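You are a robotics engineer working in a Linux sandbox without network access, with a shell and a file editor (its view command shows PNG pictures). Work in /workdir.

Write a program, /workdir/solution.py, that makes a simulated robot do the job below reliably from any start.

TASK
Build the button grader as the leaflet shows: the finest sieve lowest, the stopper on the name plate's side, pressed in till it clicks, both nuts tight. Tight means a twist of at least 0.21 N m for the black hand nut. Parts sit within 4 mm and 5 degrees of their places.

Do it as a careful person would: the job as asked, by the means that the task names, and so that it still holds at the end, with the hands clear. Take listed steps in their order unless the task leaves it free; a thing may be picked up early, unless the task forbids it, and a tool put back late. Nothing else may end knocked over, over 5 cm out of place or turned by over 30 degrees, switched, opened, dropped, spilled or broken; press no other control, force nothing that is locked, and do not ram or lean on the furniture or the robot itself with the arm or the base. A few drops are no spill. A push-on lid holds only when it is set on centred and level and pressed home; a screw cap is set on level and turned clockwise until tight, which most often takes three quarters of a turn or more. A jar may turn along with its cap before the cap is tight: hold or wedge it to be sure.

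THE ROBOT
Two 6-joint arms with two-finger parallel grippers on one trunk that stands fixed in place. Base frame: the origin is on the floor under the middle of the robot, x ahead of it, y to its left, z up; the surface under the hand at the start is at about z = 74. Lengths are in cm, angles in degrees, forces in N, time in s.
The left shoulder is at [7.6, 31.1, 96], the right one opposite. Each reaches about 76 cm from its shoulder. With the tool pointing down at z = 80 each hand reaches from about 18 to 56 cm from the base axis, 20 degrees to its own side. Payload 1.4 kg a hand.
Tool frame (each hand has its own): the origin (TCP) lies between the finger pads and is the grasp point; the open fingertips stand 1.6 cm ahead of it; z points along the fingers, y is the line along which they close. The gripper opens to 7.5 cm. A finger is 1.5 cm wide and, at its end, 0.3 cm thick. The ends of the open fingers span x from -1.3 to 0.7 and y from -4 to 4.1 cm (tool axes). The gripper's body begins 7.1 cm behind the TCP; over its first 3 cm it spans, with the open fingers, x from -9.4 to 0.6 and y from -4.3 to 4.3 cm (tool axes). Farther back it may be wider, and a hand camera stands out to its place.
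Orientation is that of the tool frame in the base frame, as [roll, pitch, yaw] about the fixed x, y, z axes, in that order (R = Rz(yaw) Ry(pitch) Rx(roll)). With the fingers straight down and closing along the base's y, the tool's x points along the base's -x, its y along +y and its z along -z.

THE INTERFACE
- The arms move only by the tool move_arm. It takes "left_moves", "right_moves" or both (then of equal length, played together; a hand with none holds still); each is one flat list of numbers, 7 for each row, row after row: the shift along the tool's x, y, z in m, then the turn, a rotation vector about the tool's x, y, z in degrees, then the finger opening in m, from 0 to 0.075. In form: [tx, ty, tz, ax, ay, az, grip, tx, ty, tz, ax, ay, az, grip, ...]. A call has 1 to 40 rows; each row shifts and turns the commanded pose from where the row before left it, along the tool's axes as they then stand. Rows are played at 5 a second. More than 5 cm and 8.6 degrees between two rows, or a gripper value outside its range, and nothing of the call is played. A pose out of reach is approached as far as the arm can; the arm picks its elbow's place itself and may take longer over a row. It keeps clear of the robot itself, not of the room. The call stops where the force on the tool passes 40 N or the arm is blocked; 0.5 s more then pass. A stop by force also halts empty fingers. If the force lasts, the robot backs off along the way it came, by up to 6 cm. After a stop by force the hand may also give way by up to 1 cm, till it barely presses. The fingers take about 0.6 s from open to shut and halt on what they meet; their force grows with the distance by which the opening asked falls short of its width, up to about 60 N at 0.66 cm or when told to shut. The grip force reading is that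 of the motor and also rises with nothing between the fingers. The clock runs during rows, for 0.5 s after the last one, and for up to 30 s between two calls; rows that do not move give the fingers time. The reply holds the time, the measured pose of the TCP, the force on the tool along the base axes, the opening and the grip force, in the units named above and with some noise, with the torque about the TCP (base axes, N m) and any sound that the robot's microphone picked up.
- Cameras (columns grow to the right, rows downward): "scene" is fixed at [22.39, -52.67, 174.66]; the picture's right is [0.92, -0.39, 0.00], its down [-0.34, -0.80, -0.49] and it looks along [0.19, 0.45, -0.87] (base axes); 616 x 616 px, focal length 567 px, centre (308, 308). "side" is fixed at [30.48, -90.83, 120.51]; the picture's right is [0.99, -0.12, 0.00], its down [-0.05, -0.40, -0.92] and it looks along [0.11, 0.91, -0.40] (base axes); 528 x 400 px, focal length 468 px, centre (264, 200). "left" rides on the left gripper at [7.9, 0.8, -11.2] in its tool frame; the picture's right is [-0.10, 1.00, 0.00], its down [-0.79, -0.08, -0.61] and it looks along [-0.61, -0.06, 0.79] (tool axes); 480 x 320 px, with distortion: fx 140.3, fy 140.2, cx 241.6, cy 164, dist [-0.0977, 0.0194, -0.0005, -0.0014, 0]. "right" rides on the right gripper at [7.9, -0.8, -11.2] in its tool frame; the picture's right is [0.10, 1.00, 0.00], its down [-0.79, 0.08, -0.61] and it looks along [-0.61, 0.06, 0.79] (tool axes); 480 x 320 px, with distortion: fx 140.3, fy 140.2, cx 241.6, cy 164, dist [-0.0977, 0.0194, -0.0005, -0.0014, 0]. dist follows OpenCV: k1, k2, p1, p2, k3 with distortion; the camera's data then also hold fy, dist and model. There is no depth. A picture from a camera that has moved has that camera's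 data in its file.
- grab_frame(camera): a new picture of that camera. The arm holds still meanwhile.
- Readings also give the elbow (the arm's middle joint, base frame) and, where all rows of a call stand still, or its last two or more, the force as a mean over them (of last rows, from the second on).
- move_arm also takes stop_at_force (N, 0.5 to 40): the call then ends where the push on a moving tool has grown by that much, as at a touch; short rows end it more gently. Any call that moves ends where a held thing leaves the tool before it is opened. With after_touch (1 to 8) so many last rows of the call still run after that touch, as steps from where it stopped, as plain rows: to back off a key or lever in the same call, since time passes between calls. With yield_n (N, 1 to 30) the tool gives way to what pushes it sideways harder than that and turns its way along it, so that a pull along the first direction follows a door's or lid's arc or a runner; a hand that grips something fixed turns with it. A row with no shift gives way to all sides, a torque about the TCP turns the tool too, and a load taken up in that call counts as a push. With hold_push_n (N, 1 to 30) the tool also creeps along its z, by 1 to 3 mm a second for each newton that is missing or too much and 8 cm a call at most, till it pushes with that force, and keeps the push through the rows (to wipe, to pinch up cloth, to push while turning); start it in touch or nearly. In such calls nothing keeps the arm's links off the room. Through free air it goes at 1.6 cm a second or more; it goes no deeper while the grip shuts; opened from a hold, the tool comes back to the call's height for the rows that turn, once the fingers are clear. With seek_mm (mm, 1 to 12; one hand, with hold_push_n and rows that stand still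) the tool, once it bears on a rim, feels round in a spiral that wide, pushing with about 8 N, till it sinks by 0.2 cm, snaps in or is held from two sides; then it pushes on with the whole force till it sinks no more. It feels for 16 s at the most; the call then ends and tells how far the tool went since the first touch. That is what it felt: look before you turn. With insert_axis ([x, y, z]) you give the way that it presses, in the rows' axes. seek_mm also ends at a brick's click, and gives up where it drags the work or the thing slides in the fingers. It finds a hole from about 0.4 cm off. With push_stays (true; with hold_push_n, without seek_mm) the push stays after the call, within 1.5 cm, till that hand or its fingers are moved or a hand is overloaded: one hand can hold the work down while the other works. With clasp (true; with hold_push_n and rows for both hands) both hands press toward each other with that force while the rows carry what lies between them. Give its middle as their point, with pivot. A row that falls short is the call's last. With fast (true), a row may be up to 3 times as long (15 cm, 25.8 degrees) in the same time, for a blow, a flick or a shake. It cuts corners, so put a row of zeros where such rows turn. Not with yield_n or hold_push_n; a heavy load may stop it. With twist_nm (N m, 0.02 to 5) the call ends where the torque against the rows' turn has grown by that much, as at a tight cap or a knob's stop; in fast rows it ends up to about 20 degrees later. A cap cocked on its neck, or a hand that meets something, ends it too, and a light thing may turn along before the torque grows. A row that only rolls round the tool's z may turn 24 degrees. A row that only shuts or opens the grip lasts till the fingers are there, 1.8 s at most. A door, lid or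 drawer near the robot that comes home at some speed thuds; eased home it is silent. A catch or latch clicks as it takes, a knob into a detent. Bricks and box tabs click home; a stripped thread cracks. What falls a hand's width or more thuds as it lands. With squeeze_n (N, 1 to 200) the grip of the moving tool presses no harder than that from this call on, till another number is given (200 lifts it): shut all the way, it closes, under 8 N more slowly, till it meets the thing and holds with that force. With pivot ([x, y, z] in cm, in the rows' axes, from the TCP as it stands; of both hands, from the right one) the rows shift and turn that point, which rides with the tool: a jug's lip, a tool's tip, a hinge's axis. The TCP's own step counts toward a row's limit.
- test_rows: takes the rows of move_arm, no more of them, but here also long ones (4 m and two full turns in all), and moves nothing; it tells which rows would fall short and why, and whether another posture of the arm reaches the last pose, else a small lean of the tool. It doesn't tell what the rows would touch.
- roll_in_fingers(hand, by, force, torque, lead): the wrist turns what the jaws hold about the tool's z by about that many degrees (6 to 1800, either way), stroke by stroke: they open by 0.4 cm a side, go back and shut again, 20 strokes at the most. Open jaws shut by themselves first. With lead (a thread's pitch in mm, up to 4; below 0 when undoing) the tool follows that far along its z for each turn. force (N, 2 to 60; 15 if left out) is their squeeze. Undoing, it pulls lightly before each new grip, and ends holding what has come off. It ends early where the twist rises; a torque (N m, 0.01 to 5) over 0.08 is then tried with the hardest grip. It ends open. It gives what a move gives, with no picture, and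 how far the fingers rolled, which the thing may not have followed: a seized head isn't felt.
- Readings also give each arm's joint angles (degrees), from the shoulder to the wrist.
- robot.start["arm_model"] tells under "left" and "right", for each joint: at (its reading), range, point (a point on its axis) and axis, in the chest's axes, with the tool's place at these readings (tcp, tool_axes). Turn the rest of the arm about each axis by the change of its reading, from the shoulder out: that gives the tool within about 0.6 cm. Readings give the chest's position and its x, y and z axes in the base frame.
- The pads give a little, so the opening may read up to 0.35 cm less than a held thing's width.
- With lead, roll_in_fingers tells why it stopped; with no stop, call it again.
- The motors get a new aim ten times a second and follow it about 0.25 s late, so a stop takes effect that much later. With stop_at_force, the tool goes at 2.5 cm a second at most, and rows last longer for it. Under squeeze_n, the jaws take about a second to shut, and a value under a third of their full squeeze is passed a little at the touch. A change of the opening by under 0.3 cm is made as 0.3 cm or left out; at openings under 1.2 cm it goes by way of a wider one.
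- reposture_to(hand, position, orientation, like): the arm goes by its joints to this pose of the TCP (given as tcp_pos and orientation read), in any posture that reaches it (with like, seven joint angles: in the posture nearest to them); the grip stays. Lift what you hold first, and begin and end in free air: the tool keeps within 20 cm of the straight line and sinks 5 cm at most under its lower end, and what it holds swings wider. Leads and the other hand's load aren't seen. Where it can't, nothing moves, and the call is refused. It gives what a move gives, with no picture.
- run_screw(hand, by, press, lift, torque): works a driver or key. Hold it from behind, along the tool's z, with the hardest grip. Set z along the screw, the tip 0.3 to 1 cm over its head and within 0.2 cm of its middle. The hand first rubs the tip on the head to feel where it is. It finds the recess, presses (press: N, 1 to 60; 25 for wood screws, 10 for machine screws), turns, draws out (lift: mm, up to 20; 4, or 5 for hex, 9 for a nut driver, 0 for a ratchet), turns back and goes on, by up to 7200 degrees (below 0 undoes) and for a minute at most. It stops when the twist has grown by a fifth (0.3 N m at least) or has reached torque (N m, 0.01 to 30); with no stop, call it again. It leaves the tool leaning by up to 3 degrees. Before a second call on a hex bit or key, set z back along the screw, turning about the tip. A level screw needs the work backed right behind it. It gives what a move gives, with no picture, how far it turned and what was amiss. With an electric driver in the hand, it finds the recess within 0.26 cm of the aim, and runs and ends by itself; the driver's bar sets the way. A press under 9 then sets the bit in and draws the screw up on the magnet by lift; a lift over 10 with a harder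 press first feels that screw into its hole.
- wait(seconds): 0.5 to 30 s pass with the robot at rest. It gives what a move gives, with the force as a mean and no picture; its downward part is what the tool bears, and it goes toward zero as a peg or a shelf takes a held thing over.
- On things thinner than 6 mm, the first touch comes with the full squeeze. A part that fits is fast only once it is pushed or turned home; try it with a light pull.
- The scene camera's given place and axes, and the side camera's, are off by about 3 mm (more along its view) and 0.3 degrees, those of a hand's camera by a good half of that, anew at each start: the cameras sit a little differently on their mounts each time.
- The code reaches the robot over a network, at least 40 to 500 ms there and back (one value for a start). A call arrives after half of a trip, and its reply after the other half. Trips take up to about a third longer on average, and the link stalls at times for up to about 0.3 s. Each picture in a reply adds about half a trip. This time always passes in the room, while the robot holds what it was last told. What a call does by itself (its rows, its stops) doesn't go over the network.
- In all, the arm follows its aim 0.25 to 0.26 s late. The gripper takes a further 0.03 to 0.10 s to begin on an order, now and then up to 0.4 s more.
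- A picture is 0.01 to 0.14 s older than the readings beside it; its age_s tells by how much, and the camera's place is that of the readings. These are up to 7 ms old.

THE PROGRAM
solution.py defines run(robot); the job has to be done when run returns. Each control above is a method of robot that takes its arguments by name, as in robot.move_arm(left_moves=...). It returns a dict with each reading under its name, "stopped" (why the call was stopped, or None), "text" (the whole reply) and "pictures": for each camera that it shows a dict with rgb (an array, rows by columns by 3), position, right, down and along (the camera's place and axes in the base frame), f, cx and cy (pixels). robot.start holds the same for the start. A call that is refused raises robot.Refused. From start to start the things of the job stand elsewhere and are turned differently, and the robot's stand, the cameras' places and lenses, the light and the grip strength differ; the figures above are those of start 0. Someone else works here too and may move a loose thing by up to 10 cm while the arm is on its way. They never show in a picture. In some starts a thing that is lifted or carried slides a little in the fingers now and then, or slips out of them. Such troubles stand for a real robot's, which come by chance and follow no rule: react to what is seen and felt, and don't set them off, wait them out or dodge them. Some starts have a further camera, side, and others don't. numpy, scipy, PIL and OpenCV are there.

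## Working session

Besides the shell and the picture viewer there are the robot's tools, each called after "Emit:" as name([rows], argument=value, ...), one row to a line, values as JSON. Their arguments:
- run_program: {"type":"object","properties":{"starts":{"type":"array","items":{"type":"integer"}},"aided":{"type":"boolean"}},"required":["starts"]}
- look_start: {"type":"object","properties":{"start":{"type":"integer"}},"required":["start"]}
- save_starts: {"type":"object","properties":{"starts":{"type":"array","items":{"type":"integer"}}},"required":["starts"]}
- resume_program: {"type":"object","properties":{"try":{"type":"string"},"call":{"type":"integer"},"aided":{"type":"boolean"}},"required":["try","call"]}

Start 0 reads:
clock: 0.0
left_tcp_pos: [25.72, 46.75, 97.26]
left_orientation: [179.7, -0.4, -179.9]
left_contact_force: [0.8, -0.7, -0.3]
left_torque: [0.02, 0.03, -0.02]
left_gripper_width: 7.5
left_grasp_force: 0.0
left_joint angles: [-34.6, 4.8, 0.0, 101.4, 74.0, 90.5, -34.5]
left_elbow: [9.5, 32.41, 122.29]
right_tcp_pos: [25.44, -9.48, 100.69]
right_orientation: [179.3, -0.1, -179.8]
right_contact_force: [-0.5, -0.8, 0.4]
right_torque: [0.02, 0.01, -0.02]
right_gripper_width: 7.5
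right_grasp_force: 0.1
right_joint angles: [40.4, 9.3, 0.0, 88.5, 81.9, 89.5, 40.2]
right_elbow: [10.71, -26.01, 122.1]
chest position: [-0.0, -0.01, 96.0]
chest axes: [[1.0, -0.0004, 0.0], [0.0004, 1.0, 0.0], [0.0, 0.0, 1.0]]
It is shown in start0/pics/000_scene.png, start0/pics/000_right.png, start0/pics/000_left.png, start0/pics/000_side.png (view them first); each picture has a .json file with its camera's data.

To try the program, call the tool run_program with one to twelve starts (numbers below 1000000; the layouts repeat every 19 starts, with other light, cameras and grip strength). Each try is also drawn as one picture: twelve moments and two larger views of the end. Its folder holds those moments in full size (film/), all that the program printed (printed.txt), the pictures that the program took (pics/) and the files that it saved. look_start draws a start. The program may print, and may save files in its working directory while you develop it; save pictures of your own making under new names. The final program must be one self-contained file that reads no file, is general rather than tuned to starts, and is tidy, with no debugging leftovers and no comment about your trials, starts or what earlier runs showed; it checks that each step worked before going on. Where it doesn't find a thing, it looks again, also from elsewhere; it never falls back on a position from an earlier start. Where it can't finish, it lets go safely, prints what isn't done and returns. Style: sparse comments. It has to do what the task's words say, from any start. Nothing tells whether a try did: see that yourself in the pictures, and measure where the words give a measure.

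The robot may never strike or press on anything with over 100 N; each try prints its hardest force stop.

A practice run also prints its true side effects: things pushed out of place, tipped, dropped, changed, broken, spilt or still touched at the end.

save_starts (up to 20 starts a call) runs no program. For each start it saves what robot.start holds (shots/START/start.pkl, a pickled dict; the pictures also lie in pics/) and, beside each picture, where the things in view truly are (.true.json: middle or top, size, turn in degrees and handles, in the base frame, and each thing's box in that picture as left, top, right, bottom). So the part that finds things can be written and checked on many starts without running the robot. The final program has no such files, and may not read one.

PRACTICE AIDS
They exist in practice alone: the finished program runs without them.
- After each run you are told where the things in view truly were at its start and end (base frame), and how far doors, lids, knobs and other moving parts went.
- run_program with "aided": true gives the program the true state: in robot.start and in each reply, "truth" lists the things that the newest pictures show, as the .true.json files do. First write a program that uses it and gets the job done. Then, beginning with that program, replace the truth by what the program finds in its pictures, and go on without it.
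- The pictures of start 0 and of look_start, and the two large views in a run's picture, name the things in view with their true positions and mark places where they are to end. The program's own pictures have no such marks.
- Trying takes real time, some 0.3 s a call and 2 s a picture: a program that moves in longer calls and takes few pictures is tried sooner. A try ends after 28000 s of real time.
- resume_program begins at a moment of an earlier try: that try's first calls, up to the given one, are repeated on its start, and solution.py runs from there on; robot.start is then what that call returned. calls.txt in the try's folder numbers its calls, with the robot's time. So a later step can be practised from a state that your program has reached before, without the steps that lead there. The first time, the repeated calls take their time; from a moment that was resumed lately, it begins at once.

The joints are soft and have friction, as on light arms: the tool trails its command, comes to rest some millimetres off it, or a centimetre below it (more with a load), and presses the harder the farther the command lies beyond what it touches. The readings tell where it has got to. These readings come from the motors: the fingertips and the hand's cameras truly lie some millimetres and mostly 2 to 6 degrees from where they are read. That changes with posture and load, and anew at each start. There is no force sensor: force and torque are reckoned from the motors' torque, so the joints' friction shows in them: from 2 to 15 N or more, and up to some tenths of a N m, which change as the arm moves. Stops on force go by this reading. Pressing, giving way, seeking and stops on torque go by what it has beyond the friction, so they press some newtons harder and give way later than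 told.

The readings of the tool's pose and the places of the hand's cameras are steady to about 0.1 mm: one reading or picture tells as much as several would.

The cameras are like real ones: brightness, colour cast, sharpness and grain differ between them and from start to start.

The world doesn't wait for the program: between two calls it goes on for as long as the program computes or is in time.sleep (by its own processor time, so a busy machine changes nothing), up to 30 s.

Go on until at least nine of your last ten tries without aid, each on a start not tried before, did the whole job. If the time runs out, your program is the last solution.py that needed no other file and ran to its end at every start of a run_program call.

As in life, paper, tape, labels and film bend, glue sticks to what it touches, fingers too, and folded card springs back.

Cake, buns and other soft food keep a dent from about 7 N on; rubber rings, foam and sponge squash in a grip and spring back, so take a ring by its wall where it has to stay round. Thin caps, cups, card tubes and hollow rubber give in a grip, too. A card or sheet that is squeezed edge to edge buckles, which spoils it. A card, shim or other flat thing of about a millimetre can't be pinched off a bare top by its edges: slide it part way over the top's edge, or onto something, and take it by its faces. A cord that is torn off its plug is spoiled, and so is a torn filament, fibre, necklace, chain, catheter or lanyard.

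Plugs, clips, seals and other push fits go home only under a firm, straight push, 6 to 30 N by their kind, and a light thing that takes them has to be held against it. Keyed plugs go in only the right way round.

```bash
cd /workdir; ls -laR . | head -60; for f in start0/pics/*.json; do echo $f; cat $f; echo; done; nproc; free -g; python3 -c "import cv2,scipy,numpy,PIL;print(cv2.__version__,scipy.__version__,numpy.__version__,PIL.__version__)"; pip list 2>/dev/null
```

```text
.:
total 16
drwxr-xr-x  4 agent agent 4096 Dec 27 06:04 .
drwxr-xr-x 22 root  root  4096 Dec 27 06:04 ..
drwxr-xr-x  2 agent agent 4096 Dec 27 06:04 pics
drwxr-xr-x  3 agent agent 4096 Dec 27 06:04 start0

./pics:
total 8
drwxr-xr-x 2 agent agent 4096 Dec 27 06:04 .
drwxr-xr-x 4 agent agent 4096 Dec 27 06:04 ..

./start0:
total 12
drwxr-xr-x 3 agent agent 4096 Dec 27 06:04 .
drwxr-xr-x 4 agent agent 4096 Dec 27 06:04 ..
drwxr-xr-x 2 agent agent 4096 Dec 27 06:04 pics

./start0/pics:
total 1420
drwxr-xr-x 2 agent agent   4096 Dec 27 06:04 .
drwxr-xr-x 3 agent agent   4096 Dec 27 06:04 ..
-rw-r--r-- 1 agent agent    276 Jan  1  1970 000_left.json
-rw-r--r-- 1 agent agent 230352 Jan  1  1970 000_left.png
-rw-r--r-- 1 agent agent    274 Jan  1  1970 000_right.json
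-rw-r--r-- 1 agent agent 218977 Jan  1  1970 000_right.png
-rw-r--r-- 1 agent agent    196 Jan  1  1970 000_scene.json
-rw-r--r-- 1 agent agent 621688 Jan  1  1970 000_scene.png
-rw-r--r-- 1 agent agent    194 Jan  1  1970 000_side.json
-rw-r--r-- 1 agent agent 348496 Jan  1  1970 000_side.png
start0/pics/000_left.json
{"position": [17.86, 47.49, 108.53], "right": [0.097, 0.9952, 0.0038], "down": [0.7913, -0.0795, 0.6063], "along": [0.6037, -0.0557, -0.7952], "f": 140.3, "cx": 241.6, "cy": 164.0, "fy": 140.2, "dist": [-0.0977, 0.0194, -0.0005, -0.0014, 0], "model": "radial", "age_s": 0.042}
start0/pics/000_right.json
{"position": [17.57, -10.45, 111.97], "right": [-0.1005, 0.9949, 0.011], "down": [0.7875, 0.0728, 0.612], "along": [0.608, 0.0702, -0.7908], "f": 140.3, "cx": 241.6, "cy": 164.0, "fy": 140.2, "dist": [-0.0977, 0.0194, -0.0005, -0.0014, 0], "model": "radial", "age_s": 0.031}
start0/pics/000_scene.json
{"position": [22.39, -52.67, 174.66], "right": [0.9193, -0.3936, 0.0], "down": [-0.343, -0.8009, -0.4908], "along": [0.1932, 0.4512, -0.8713], "f": 567.0, "cx": 308.0, "cy": 308.0, "age_s": 0.038}
start0/pics/000_side.json
{"position": [30.48, -90.83, 120.51], "right": [0.9928, -0.1195, 0.0], "down": [-0.0481, -0.4, -0.9153], "along": [0.1093, 0.9087, -0.4029], "f": 468.3, "cx": 264.0, "cy": 200.0, "age_s": 0.041}
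2
               total        used        free      shared  buff/cache   available
Mem:               3           0           3           0           0           3
Swap:              0           0           0
4.12.0 1.16.1 2.3.5 12.3.0
```

View /workdir/start0/pics/000_scene.png

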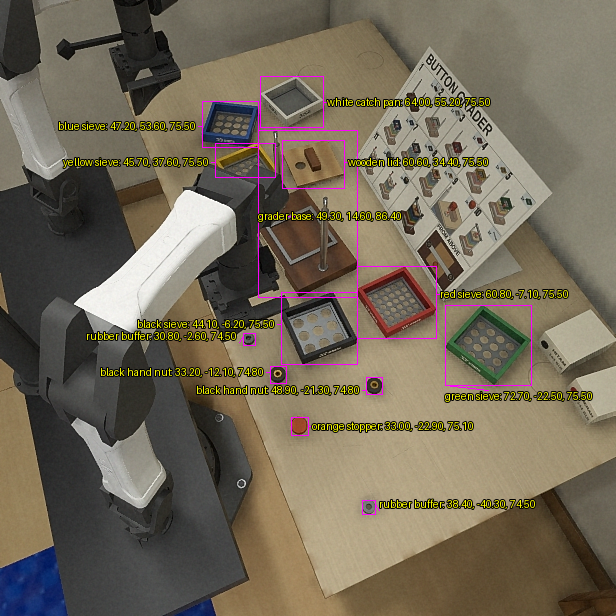

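View /workdir/start0/pics/000_right.png

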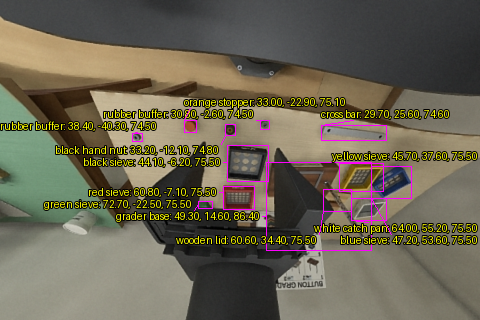

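View /workdir/start0/pics/000_left.png

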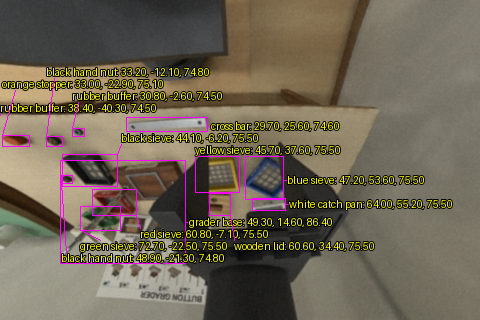

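View /workdir/start0/pics/000_side.png

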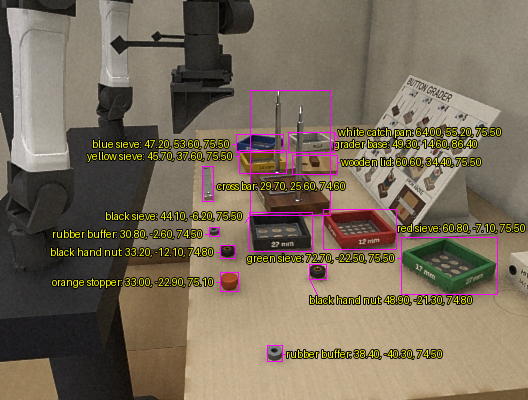

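Emit:
save_starts(starts=[0,1,2,3,4,5,6,7,8,9,10,11,12,13,14,15,16,17,18])

```text
shots/0: start.pkl, pics/000_scene.true.json, pics/000_right.true.json, pics/000_left.true.json, pics/000_side.true.json
shots/1: start.pkl, pics/000_scene.true.json, pics/000_right.true.json, pics/000_left.true.json, pics/000_side.true.json
shots/2: start.pkl, pics/000_scene.true.json, pics/000_right.true.json, pics/000_left.true.json, pics/000_side.true.json
shots/3: start.pkl, pics/000_scene.true.json, pics/000_right.true.json, pics/000_left.true.json, pics/000_side.true.json
shots/4: start.pkl, pics/000_scene.true.json, pics/000_right.true.json, pics/000_left.true.json, pics/000_side.true.json
shots/5: start.pkl, pics/000_scene.true.json, pics/000_right.true.json, pics/000_left.true.json, pics/000_side.true.json
shots/6: start.pkl, pics/000_scene.true.json, pics/000_right.true.json, pics/000_left.true.json, pics/000_side.true.json
shots/7: start.pkl, pics/000_scene.true.json, pics/000_right.true.json, pics/000_left.true.json, pics/000_side.true.json
shots/8: start.pkl, pics/000_scene.true.json, pics/000_right.true.json, pics/000_left.true.json, pics/000_side.true.json
shots/9: start.pkl, pics/000_scene.true.json, pics/000_right.true.json, pics/000_left.true.json, pics/000_side.true.json
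shots/10: start.pkl, pics/000_scene.true.json, pics/000_right.true.json, pics/000_left.true.json, pics/000_side.true.json
shots/11: start.pkl, pics/000_scene.true.json, pics/000_right.true.json, pics/000_left.true.json, pics/000_side.true.json
shots/12: start.pkl, pics/000_scene.true.json, pics/000_right.true.json, pics/000_left.true.json, pics/000_side.true.json
shots/13: start.pkl, pics/000_scene.true.json, pics/000_right.true.json, pics/000_left.true.json, pics/000_side.true.json
shots/14: start.pkl, pics/000_scene.true.json, pics/000_right.true.json, pics/000_left.true.json, pics/000_side.true.json
shots/15: start.pkl, pics/000_scene.true.json, pics/000_right.true.json, pics/000_left.true.json, pics/000_side.true.json
shots/16: start.pkl, pics/000_scene.true.json, pics/000_right.true.json, pics/000_left.true.json, pics/000_side.true.json
shots/17: start.pkl, pics/000_scene.true.json, pics/000_right.true.json, pics/000_left.true.json, pics/000_side.true.json
shots/18: start.pkl, pics/000_scene.true.json, pics/000_right.true.json, pics/000_left.true.json, pics/000_side.true.json
```

Emit:
look_start(start=1)

```text
clock: 0.0
left_tcp_pos: [28.34, 43.21, 97.32]
left_orientation: [179.3, -0.1, -179.9]
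left_contact_force: [0.5, 0.4, 0.2]
left_torque: [0.0, 0.0, 0.02]
left_gripper_width: 7.5
left_grasp_force: 0.0
left_joint angles: [-26.0, 5.5, 0.0, 100.4, 73.9, 90.7, -25.9]
left_elbow: [10.09, 32.01, 122.31]
right_tcp_pos: [32.56, -22.18, 97.47]
right_orientation: [179.6, 0.1, -180.0]
right_contact_force: [-0.5, -0.1, 0.0]
right_torque: [-0.01, 0.0, 0.02]
right_gripper_width: 7.5
right_grasp_force: 0.1
right_joint angles: [14.0, 10.1, 0.0, 94.7, 74.9, 89.7, 14.0]
right_elbow: [12.39, -28.39, 122.0]
chest position: [0.01, 0.01, 96.02]
chest axes: [[1.0, -0.0004, 0.0], [0.0004, 1.0, 0.0], [0.0, 0.0, 1.0]]
pictures: runs/002_start1/pics/000_scene.png, runs/002_start1/pics/000_right.png, runs/002_start1/pics/000_left.png, runs/002_start1/pics/000_side.png
```

```bash
cd /workdir; cat shots/0/pics/000_scene.true.json; echo; python3 -c "
import pickle
s=pickle.load(open('shots/0/start.pkl','rb'))
for k,v in s.items():
    if k=='pictures':
        for c,d in v.items(): print(c,{a:(b if a!='rgb' else b.shape) for a,b in d.items()})
    else: print(k,v)
"; ls shots/*/pics/*.png | wc -l
```

```text
{"time_s": 0.0, "things": [{"name": "grader base", "centre": [49.3, 14.6, 86.4], "size": [23.0, 14.0, 24.8], "yaw": -84.0, "tilt": 0, "foot_top_z": [74.0, 98.8], "box": [258, 130, 357, 297]}, {"name": "white catch pan", "centre": [64.0, 55.2, 75.5], "size": [11.4, 11.4, 3.0], "yaw": 103.0, "tilt": 0, "foot_top_z": [74.0, 77.0], "box": [260, 76, 323, 127]}, {"name": "red sieve", "centre": [60.8, -7.1, 75.5], "size": [11.4, 11.4, 3.0], "yaw": 95.0, "tilt": 0, "foot_top_z": [74.0, 77.0], "box": [357, 266, 436, 338]}, {"name": "yellow sieve", "centre": [45.7, 37.6, 75.5], "size": [11.4, 11.4, 3.0], "yaw": -83.0, "tilt": 0, "foot_top_z": [74.0, 77.0], "box": [215, 143, 275, 177]}, {"name":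 "green sieve", "centre": [72.7, -22.5, 75.5], "size": [11.4, 11.4, 3.0], "yaw": 113.0, "tilt": 0, "foot_top_z": [74.0, 77.0], "box": [445, 305, 531, 385]}, {"name": "blue sieve", "centre": [47.2, 53.6, 75.5], "size": [11.4, 11.4, 3.0], "yaw": -122.0, "tilt": 0, "foot_top_z": [74.0, 77.0], "box": [202, 101, 258, 147]}, {"name": "black sieve", "centre": [44.1, -6.2, 75.5], "size": [11.4, 11.4, 3.0], "yaw": -91.0, "tilt": 0, "foot_top_z": [74.0, 77.0], "box": [281, 292, 357, 364]}, {"name": "wooden lid", "centre": [60.6, 34.4, 75.5], "size": [11.4, 11.4, 3.1], "yaw": -94.0, "tilt": 0, "foot_top_z": [74.0, 77.1], "box": [282, 140, 344, 188]}, {"name": "cross bar", "centre": [29.7, 25.6, 74.6], "size": [21.6, 2.2, 1.2], "yaw": 91.0, "tilt": 0, "foot_top_z": [74.0, 75.2]}, {"name": "rubber buffer", "centre": [38.4, -40.3, 74.5], "size": [2.2, 2.1, 1.0], "yaw": -65.0, "tilt": 0, "foot_top_z": [74.0, 75.0], "box": [362, 500, 375, 514]}, {"name": "rubber buffer", "centre": [30.8, -2.6, 74.5], "size": [2.2, 2.1, 1.0], "yaw": 49.0, "tilt": 0, "foot_top_z": [74.0, 75.0], "box": [243, 333, 255, 345]}, {"name": "orange stopper", "centre": [33.0, -22.9, 75.1], "size": [3.0, 3.0, 2.2], "yaw": -157.0, "tilt": 0, "foot_top_z": [74.0, 76.2], "box": [291, 417, 308, 435]}, {"name": "black hand nut", "centre": [33.2, -12.1, 74.8], "size": [3.0, 3.0, 1.6], "yaw": -123.0, "tilt": 0, "foot_top_z": [74.0, 75.6], "box": [270, 366, 286, 383]}, {"name": "black hand nut", "centre": [48.9, -21.3, 74.8], "size": [3.0, 3.0, 1.6], "yaw": -140.0, "tilt": 0, "foot_top_z": [74.0, 75.6], "box": [366, 377, 382, 394]}]}
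stopped None
text clock: 0.0
left_tcp_pos: [25.72, 46.75, 97.26]
left_orientation: [179.7, -0.4, -179.9]
left_contact_force: [0.8, -0.7, -0.3]
left_torque: [0.02, 0.03, -0.02]
left_gripper_width: 7.5
left_grasp_force: 0.0
left_joint angles: [-34.6, 4.8, 0.0, 101.4, 74.0, 90.5, -34.5]
left_elbow: [9.5, 32.41, 122.29]
right_tcp_pos: [25.44, -9.48, 100.69]
right_orientation: [179.3, -0.1, -179.8]
right_contact_force: [-0.5, -0.8, 0.4]
right_torque: [0.02, 0.01, -0.02]
right_gripper_width: 7.5
right_grasp_force: 0.1
right_joint angles: [40.4, 9.3, 0.0, 88.5, 81.9, 89.5, 40.2]
right_elbow: [10.71, -26.01, 122.1]
chest position: [-0.0, -0.01, 96.0]
chest axes: [[1.0, -0.0004, 0.0], [0.0004, 1.0, 0.0], [0.0, 0.0, 1.0]]
clock 0.0
left_tcp_pos [25.72, 46.75, 97.26]
left_orientation [179.7, -0.4, -179.9]
left_contact_force [0.8, -0.7, -0.3]
left_torque [0.02, 0.03, -0.02]
left_gripper_width 7.5
left_grasp_force 0.0
left_joint angles [-34.6, 4.8, 0.0, 101.4, 74.0, 90.5, -34.5]
left_elbow [9.5, 32.41, 122.29]
right_tcp_pos [25.44, -9.48, 100.69]
right_orientation [179.3, -0.1, -179.8]
right_contact_force [-0.5, -0.8, 0.4]
right_torque [0.02, 0.01, -0.02]
right_gripper_width 7.5
right_grasp_force 0.1
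right_joint angles [40.4, 9.3, 0.0, 88.5, 81.9, 89.5, 40.2]
right_elbow [10.71, -26.01, 122.1]
chest position [-0.0, -0.01, 96.0]
chest axes [[1.0, -0.0004, 0.0], [0.0004, 1.0, 0.0], [0.0, 0.0, 1.0]]
scene {'position': array([ 22.39, -52.67, 174.66]), 'right': array([ 0.9193, -0.3936,  0.    ]), 'down': array([-0.343 , -0.8009, -0.4908]), 'along': array([ 0.1932,  0.4512, -0.8713]), 'f': 567.0, 'cx': 308.0, 'cy': 308.0, 'age_s': 0.038, 'rgb': (616, 616, 3)}
right {'position': array([ 17.57, -10.45, 111.97]), 'right': array([-0.1005,  0.9949,  0.011 ]), 'down': array([0.7875, 0.0728, 0.612 ]), 'along': array([ 0.608 ,  0.0702, -0.7908]), 'f': 140.3, 'cx': 241.6, 'cy': 164.0, 'fy': 140.2, 'dist': array([-0.0977,  0.0194, -0.0005, -0.0014,  0.    ]), 'model': 'radial', 'age_s': 0.031, 'rgb': (320, 480, 3)}
left {'position': array([ 17.86,  47.49, 108.53]), 'right': array([0.097 , 0.9952, 0.0038]), 'down': array([ 0.7913, -0.0795,  0.6063]), 'along': array([ 0.6037, -0.0557, -0.7952]), 'f': 140.3, 'cx': 241.6, 'cy': 164.0, 'fy': 140.2, 'dist': array([-0.0977,  0.0194, -0.0005, -0.0014,  0.    ]), 'model': 'radial', 'age_s': 0.042, 'rgb': (320, 480, 3)}
side {'position': array([ 30.48, -90.83, 120.51]), 'right': array([ 0.9928, -0.1195,  0.    ]), 'down': array([-0.0481, -0.4   , -0.9153]), 'along': array([ 0.1093,  0.9087, -0.4029]), 'f': 468.3, 'cx': 264.0, 'cy': 200.0, 'age_s': 0.041, 'rgb': (400, 528, 3)}
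arm_model {'left': {'at': [-34.57, 4.79, 0.0, 101.39, 73.98, 90.45, -34.48], 'range': [[-148.0, 173.0], [-88.0, 118.0], [0.0, 0.0], [2.0, 175.0], [-88.0, 88.0], [2.0, 178.0], [-118.0, 118.0]], 'point': [[6.0, 30.0, -4.09], [7.65, 31.13, 0.0], [7.65, 31.13, 0.0], [9.47, 32.38, 26.31], [30.22, 46.68, 25.24], [33.45, 48.92, 17.83], [30.17, 46.69, 14.31]], 'axis': [[0.0, 0.0, -1.0], [-0.5674, 0.8234, 0.0], [0.0, 0.0, 0.0], [-0.5674, 0.8234, 0.0], [-0.5674, 0.8234, 0.0], [0.8234, 0.5674, -0.0029], [0.0069, -0.0049, 1.0]], 'slides': [False, False, False, False, False, False, False], 'tcp': [25.68, 46.75, 1.24], 'tool_axes': [[-1.0, -0.0015, 0.0069], [-0.0015, 1.0, 0.0049], [-0.0069, 0.0049, -1.0]]}, 'right': {'at': [40.44, 9.25, 0.0, 88.46, 81.91, 89.46, 40.2], 'range': [[-148.0, 173.0], [-88.0, 118.0], [0.0, 0.0], [2.0, 175.0], [-88.0, 88.0], [2.0, 178.0], [-118.0, 118.0]], 'point': [[6.0, -30.0, -4.09], [7.52, -28.7, 0.0], [7.52, -28.7, 0.0], [10.75, -25.95, 26.06], [29.84, -9.68, 28.71], [32.89, -7.09, 21.34], [29.88, -9.61, 17.78]], 'axis': [[0.0, 0.0, 1.0], [-0.6486, 0.7611, 0.0], [0.0, 0.0, 0.0], [-0.6486, 0.7611, 0.0], [-0.6486, 0.7611, 0.0], [-0.7611, -0.6486, -0.0065], [-0.0012, 0.0115, -0.9999]], 'slides': [False, False, False, False, False, False, False], 'tcp': [25.46, -9.48, 4.69], 'tool_axes': [[-1.0, -0.0043, 0.0011], [-0.0042, 0.9999, 0.0115], [-0.0012, 0.0115, -0.9999]]}}
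76
```

View /workdir/runs/002_start1/pics/000_scene.png

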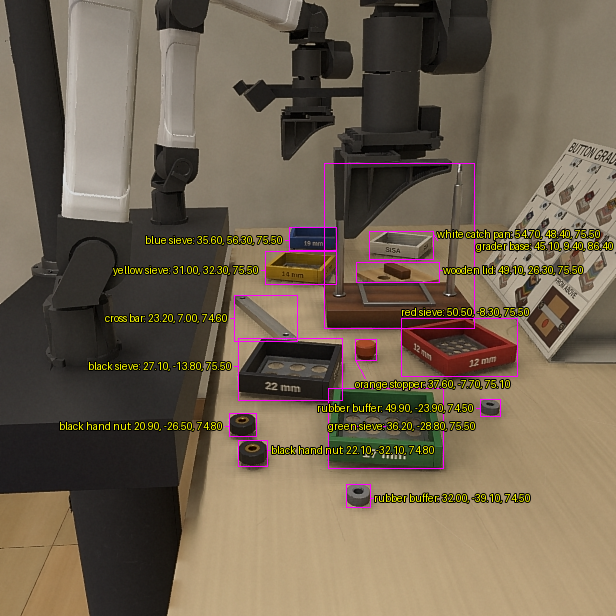

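View /workdir/runs/002_start1/pics/000_side.png

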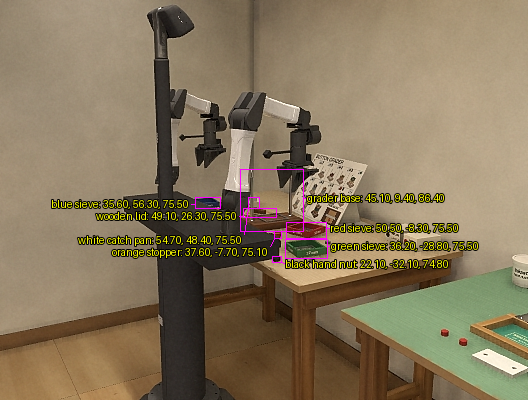

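```bash
cd /workdir; mkdir -p my; cat > my/mont.py <<'E'
import pickle,cv2,numpy as np,json
S=[pickle.load(open(f'shots/{i}/start.pkl','rb')) for i in range(19)]
for cam in ['scene','side','left','right']:
    ims=[]
    for i,s in enumerate(S):
        d=s.get(cam)
        if d is None: im=np.zeros((300,400,3),np.uint8)
        else: im=d['rgb'][:,:,::-1].copy()
        h,w=im.shape[:2]
        W,H=(400,400) if cam=='scene' else (400,300)
        k=min(W/w,H/h); im=cv2.resize(im,None,fx=k,fy=k,interpolation=cv2.INTER_AREA)
        c=np.zeros((H,W,3),np.uint8); c[:im.shape[0],:im.shape[1]]=im[:H,:W]
        cv2.putText(c,str(i),(5,25),0,0.9,(0,255,255),2); ims.append(c)
    ims.append(np.zeros_like(ims[0]))
    cv2.imwrite(f'my/m_{cam}.png',np.vstack([np.hstack(ims[r*5:r*5+5]) for r in range(4)]))
for i,s in enumerate(S):
    print(i,s['left_tcp_pos'],s['right_tcp_pos'],s['chest position'],s['chest axes'][0],[(c,s[c]['rgb'].shape[:2],s[c]['f'],list(s[c]['position'])) for c in ['scene','side'] if c in s], s['left']['f'], s['left']['rgb'].shape, s['right']['f'])
E
python3 my/mont.py | sed 's/np.float64//g'
```

```text
Traceback (most recent call last):
  File "/workdir/my/mont.py", line 17, in <module>
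    print(i,s['left_tcp_pos'],s['right_tcp_pos'],s['chest position'],s['chest axes'][0],[(c,s[c]['rgb'].shape[:2],s[c]['f'],list(s[c]['position'])) for c in ['scene','side'] if c in s], s['left']['f'], s['left']['rgb'].shape, s['right']['f'])
                                                                                                                                                                                          ~^^^^^^^^
KeyError: 'left'
```

View /workdir/my/m_scene.png

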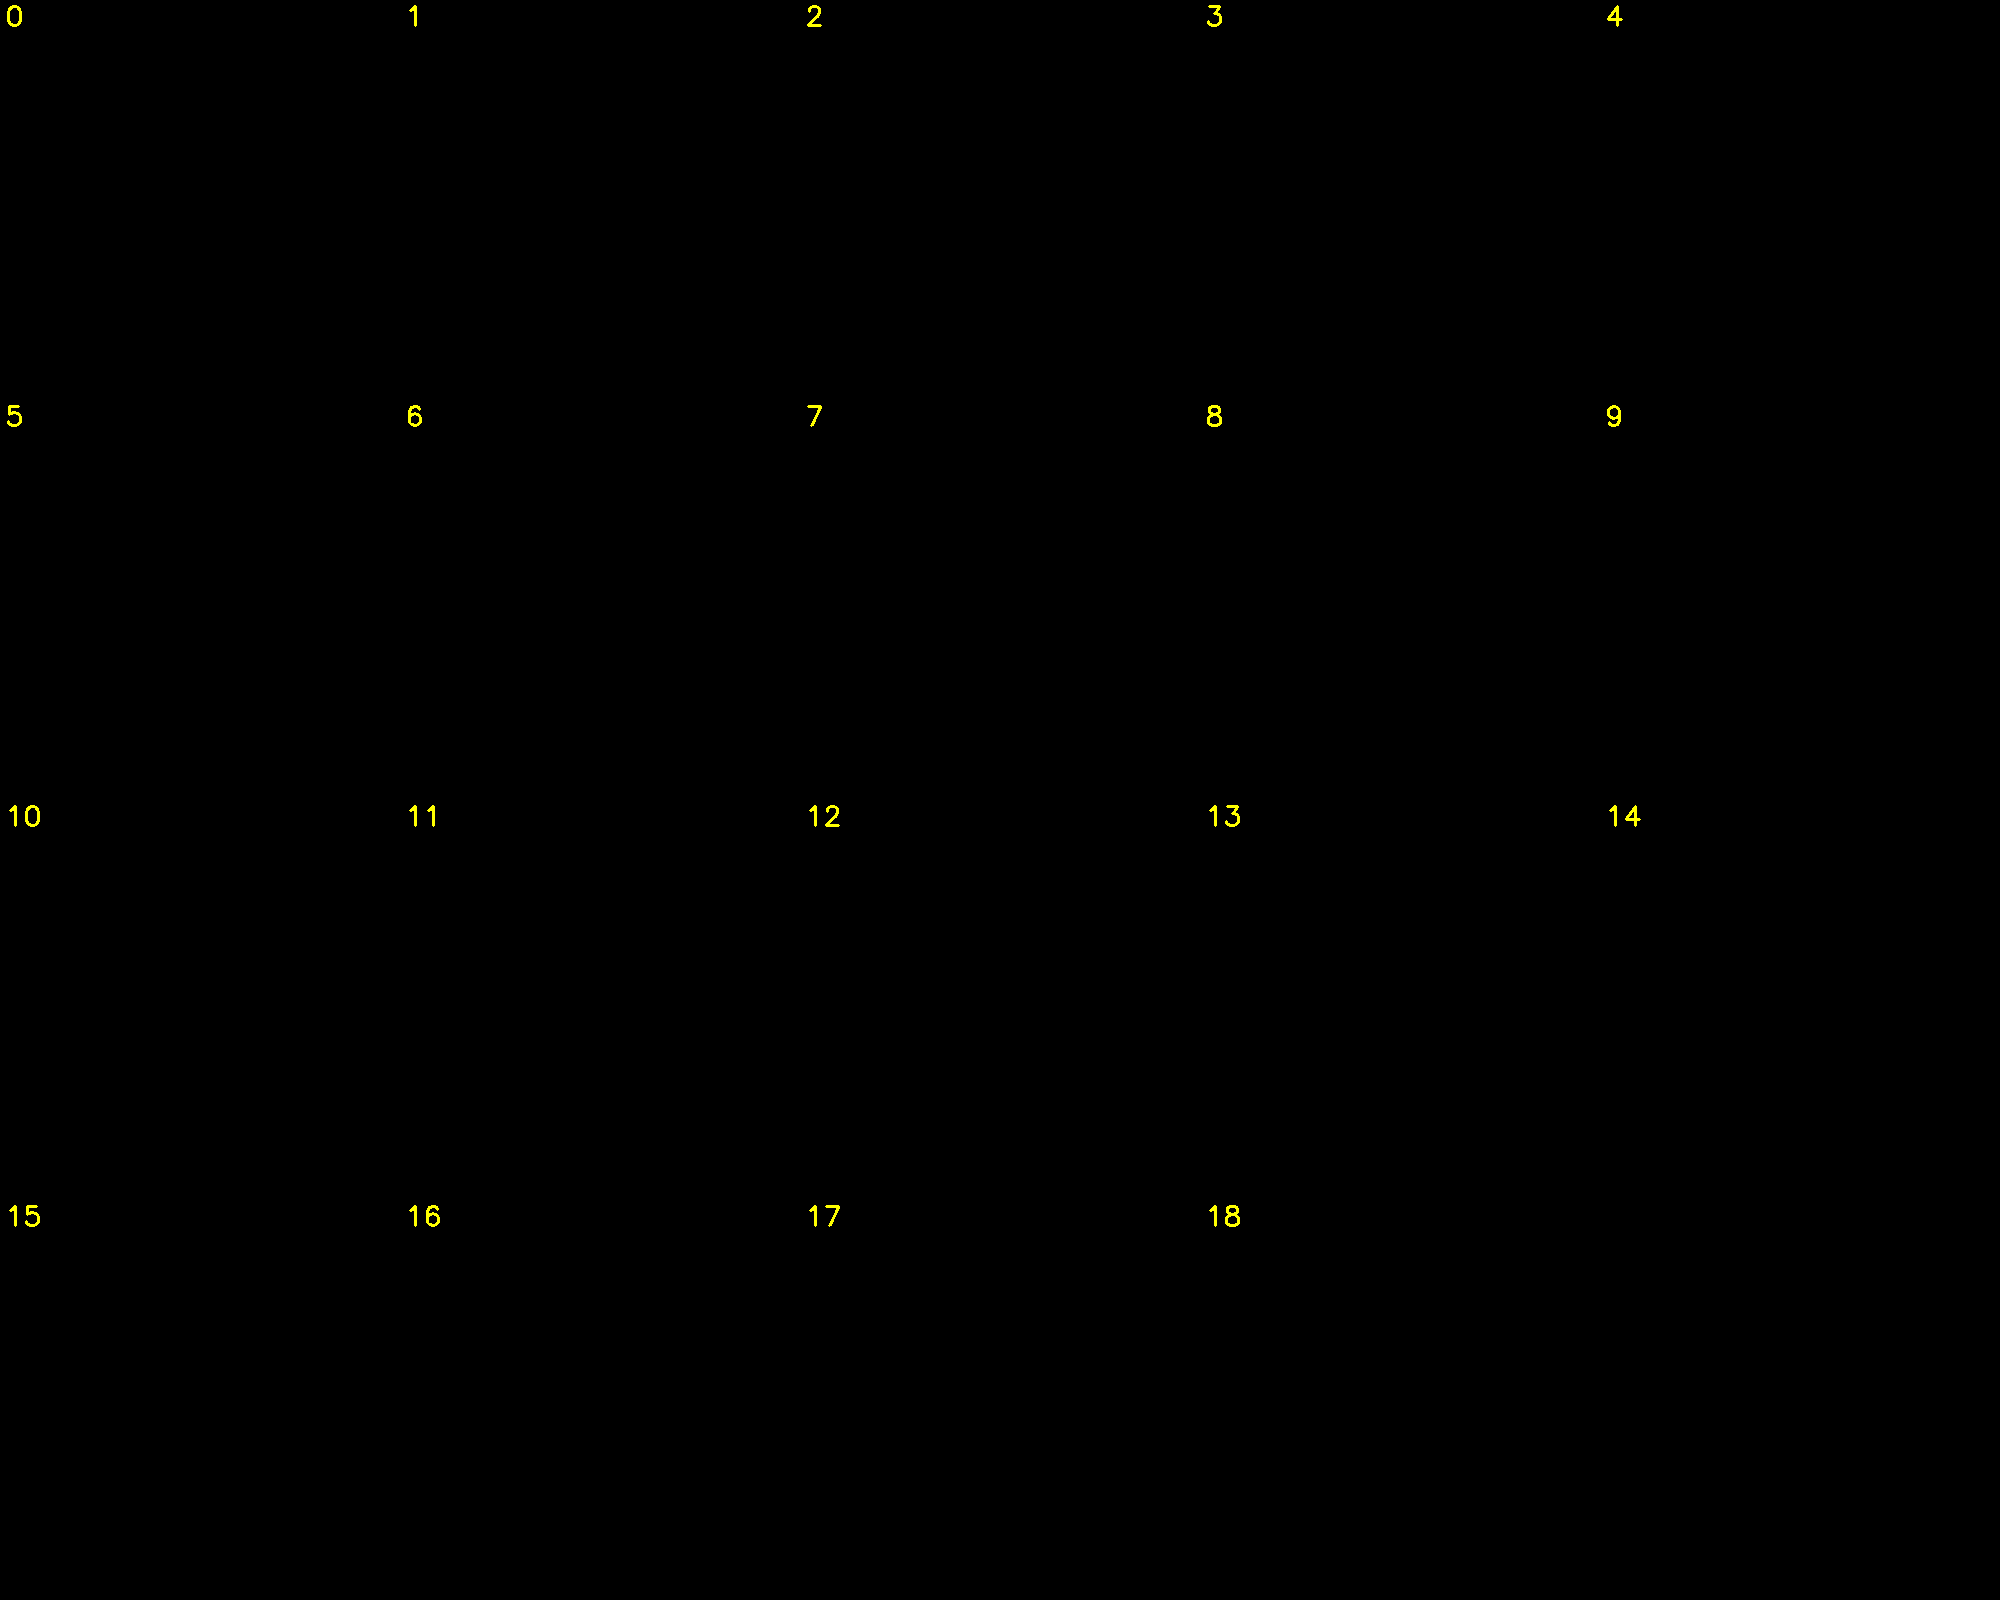

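```bash
cd /workdir; sed -i "s/d=s.get(cam)/d=s['pictures'].get(cam)/; s/^for i,s in enumerate(S):$/for i,s in enumerate(S):\n    s={**s,**s['pictures']}/" my/mont.py; python3 my/mont.py | sed 's/np.float64//g'
```

```text
0 [25.72, 46.75, 97.26] [25.44, -9.48, 100.69] [-0.0, -0.01, 96.0] [1.0, -0.0004, 0.0] [('scene', (616, 616), 567.0, [(22.39), (-52.67), (174.66)]), ('side', (400, 528), 468.3, [(30.48), (-90.83), (120.51)])] 140.3 (320, 480, 3) 140.3
1 [28.34, 43.21, 97.32] [32.56, -22.18, 97.47] [0.01, 0.01, 96.02] [1.0, -0.0004, 0.0] [('scene', (616, 616), 620.0, [(23.73), (-87.06), (111.27)]), ('side', (400, 528), 549.5, [(-71.67), (-183.71), (134.02)])] 140.3 (320, 480, 3) 140.3
2 [31.54, 23.96, 100.72] [27.02, -3.38, 97.55] [0.03, 0.02, 95.99] [1.0, -0.0004, 0.0] [('scene', (616, 616), 634.7, [(72.12), (-32.12), (175.04)]), ('side', (400, 528), 514.0, [(18.37), (-82.78), (112.79)])] 140.3 (320, 480, 3) 140.3
3 [28.09, 43.42, 97.25] [33.4, -20.91, 97.39] [-0.01, -0.01, 96.01] [1.0, -0.0004, 0.0] [('scene', (616, 616), 843.6, [(-10.4), (-59.32), (204.22)]), ('side', (400, 528), 549.5, [(17.0), (-126.82), (131.54)])] 140.3 (320, 480, 3) 140.3
4 [27.24, 2.89, 99.45] [32.81, -21.81, 97.36] [-0.02, 0.0, 96.01] [1.0, -0.0004, 0.0] [('scene', (616, 616), 846.2, [(-7.47), (-111.68), (159.66)]), ('side', (400, 528), 482.3, [(51.8), (-101.69), (125.26)])] 140.3 (320, 480, 3) 140.3
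5 [25.63, 47.11, 97.26] [31.0, -12.29, 97.4] [-0.01, 0.0, 95.99] [1.0, -0.0004, 0.0] [('scene', (616, 616), 846.2, [(10.83), (-66.63), (204.81)]), ('side', (400, 528), 518.9, [(1.59), (-80.72), (119.37)])] 140.3 (320, 480, 3) 140.3
6 [26.77, 45.48, 97.34] [30.13, -14.12, 97.48] [0.0, 0.01, 96.01] [1.0, -0.0004, 0.0] [('scene', (616, 616), 599.1, [(60.21), (-62.33), (165.67)]), ('side', (400, 528), 549.5, [(0.99), (-147.78), (161.96)])] 140.3 (320, 480, 3) 140.3
7 [31.22, 11.46, 97.44] [30.01, -14.58, 97.34] [0.0, -0.0, 95.99] [1.0, -0.0004, 0.0] [('scene', (616, 616), 684.2, [(32.53), (-91.92), (148.22)]), ('side', (400, 528), 549.5, [(-21.09), (-124.36), (114.49)])] 140.3 (320, 480, 3) 140.3
8 [31.81, 26.89, 97.3] [26.9, -5.28, 97.44] [0.0, 0.0, 96.01] [1.0, -0.0004, 0.0] [('scene', (616, 616), 700.4, [(66.02), (-58.21), (156.43)]), ('side', (400, 528), 486.5, [(12.69), (45.7), (195.62)])] 140.3 (320, 480, 3) 140.3
9 [31.83, 23.16, 102.18] [26.82, -4.79, 97.43] [-0.01, -0.0, 96.01] [1.0, -0.0004, 0.0] [('scene', (616, 616), 667.9, [(71.37), (-63.29), (159.2)]), ('side', (400, 528), 493.0, [(23.8), (-87.92), (124.59)])] 140.3 (320, 480, 3) 140.3
10 [26.29, 7.09, 97.49] [32.36, -22.48, 97.47] [0.01, 0.01, 96.0] [1.0, -0.0004, 0.0] [('scene', (616, 616), 533.3, [(77.34), (-71.25), (161.83)]), ('side', (400, 528), 422.1, [(-12.52), (87.23), (128.41)])] 140.3 (320, 480, 3) 140.3
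11 [25.55, 46.85, 101.34] [31.55, -10.94, 97.54] [-0.02, 0.01, 96.01] [1.0, -0.0004, 0.0] [('scene', (616, 616), 629.2, [(60.97), (-78.13), (152.49)]), ('side', (400, 528), 549.5, [(-1.49), (-117.22), (143.03)])] 140.3 (320, 480, 3) 140.3
12 [28.95, 42.07, 99.45] [27.9, -18.3, 102.4] [0.01, -0.0, 96.0] [1.0, -0.0004, 0.0] [('scene', (616, 616), 846.2, [(8.53), (-109.78), (162.86)]), ('side', (400, 528), 549.5, [(-30.21), (-200.94), (161.21)])] 140.3 (320, 480, 3) 140.3
13 [28.34, 43.34, 101.46] [33.55, -20.59, 97.38] [0.01, 0.0, 96.0] [1.0, -0.0004, 0.0] [('scene', (616, 616), 573.8, [(77.99), (-64.74), (158.5)]), ('side', (400, 528), 549.5, [(-16.01), (-155.06), (132.98)])] 140.3 (320, 480, 3) 140.3
14 [26.69, 6.35, 97.42] [33.62, -20.25, 97.39] [-0.0, 0.0, 96.0] [1.0, -0.0004, 0.0] [('scene', (616, 616), 679.5, [(80.86), (-101.25), (180.83)]), ('side', (400, 528), 549.5, [(7.91), (-133.5), (117.15)])] 140.3 (320, 480, 3) 140.3
15 [27.08, 45.61, 97.23] [29.16, -16.23, 101.58] [0.02, 0.02, 96.0] [1.0, -0.0004, 0.0] [('scene', (616, 616), 615.2, [(67.53), (-63.14), (163.86)]), ('side', (400, 528), 549.5, [(5.68), (-89.69), (107.98)])] 140.3 (320, 480, 3) 140.3
16 [26.63, 6.88, 97.4] [31.86, -23.23, 100.86] [0.0, -0.0, 96.0] [1.0, -0.0004, 0.0] [('scene', (616, 616), 846.2, [(-11.43), (-108.96), (158.83)]), ('side', (400, 528), 549.5, [(64.24), (-125.65), (138.75)])] 140.3 (320, 480, 3) 140.3
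17 [32.39, 22.74, 101.24] [26.8, -5.56, 97.49] [-0.01, 0.0, 95.99] [1.0, 0.0, 0.0] [('scene', (616, 616), 634.5, [(61.73), (-43.4), (173.58)]), ('side', (400, 528), 549.5, [(3.06), (-19.96), (223.56)])] 140.3 (320, 480, 3) 140.3
18 [31.96, 10.2, 97.42] [33.62, -20.55, 97.36] [0.01, -0.02, 96.01] [1.0, -0.0004, 0.0] [('scene', (616, 616), 644.1, [(70.36), (-78.42), (145.61)]), ('side', (400, 528), 549.5, [(-25.07), (-111.0), (134.14)])] 140.3 (320, 480, 3) 140.3
```

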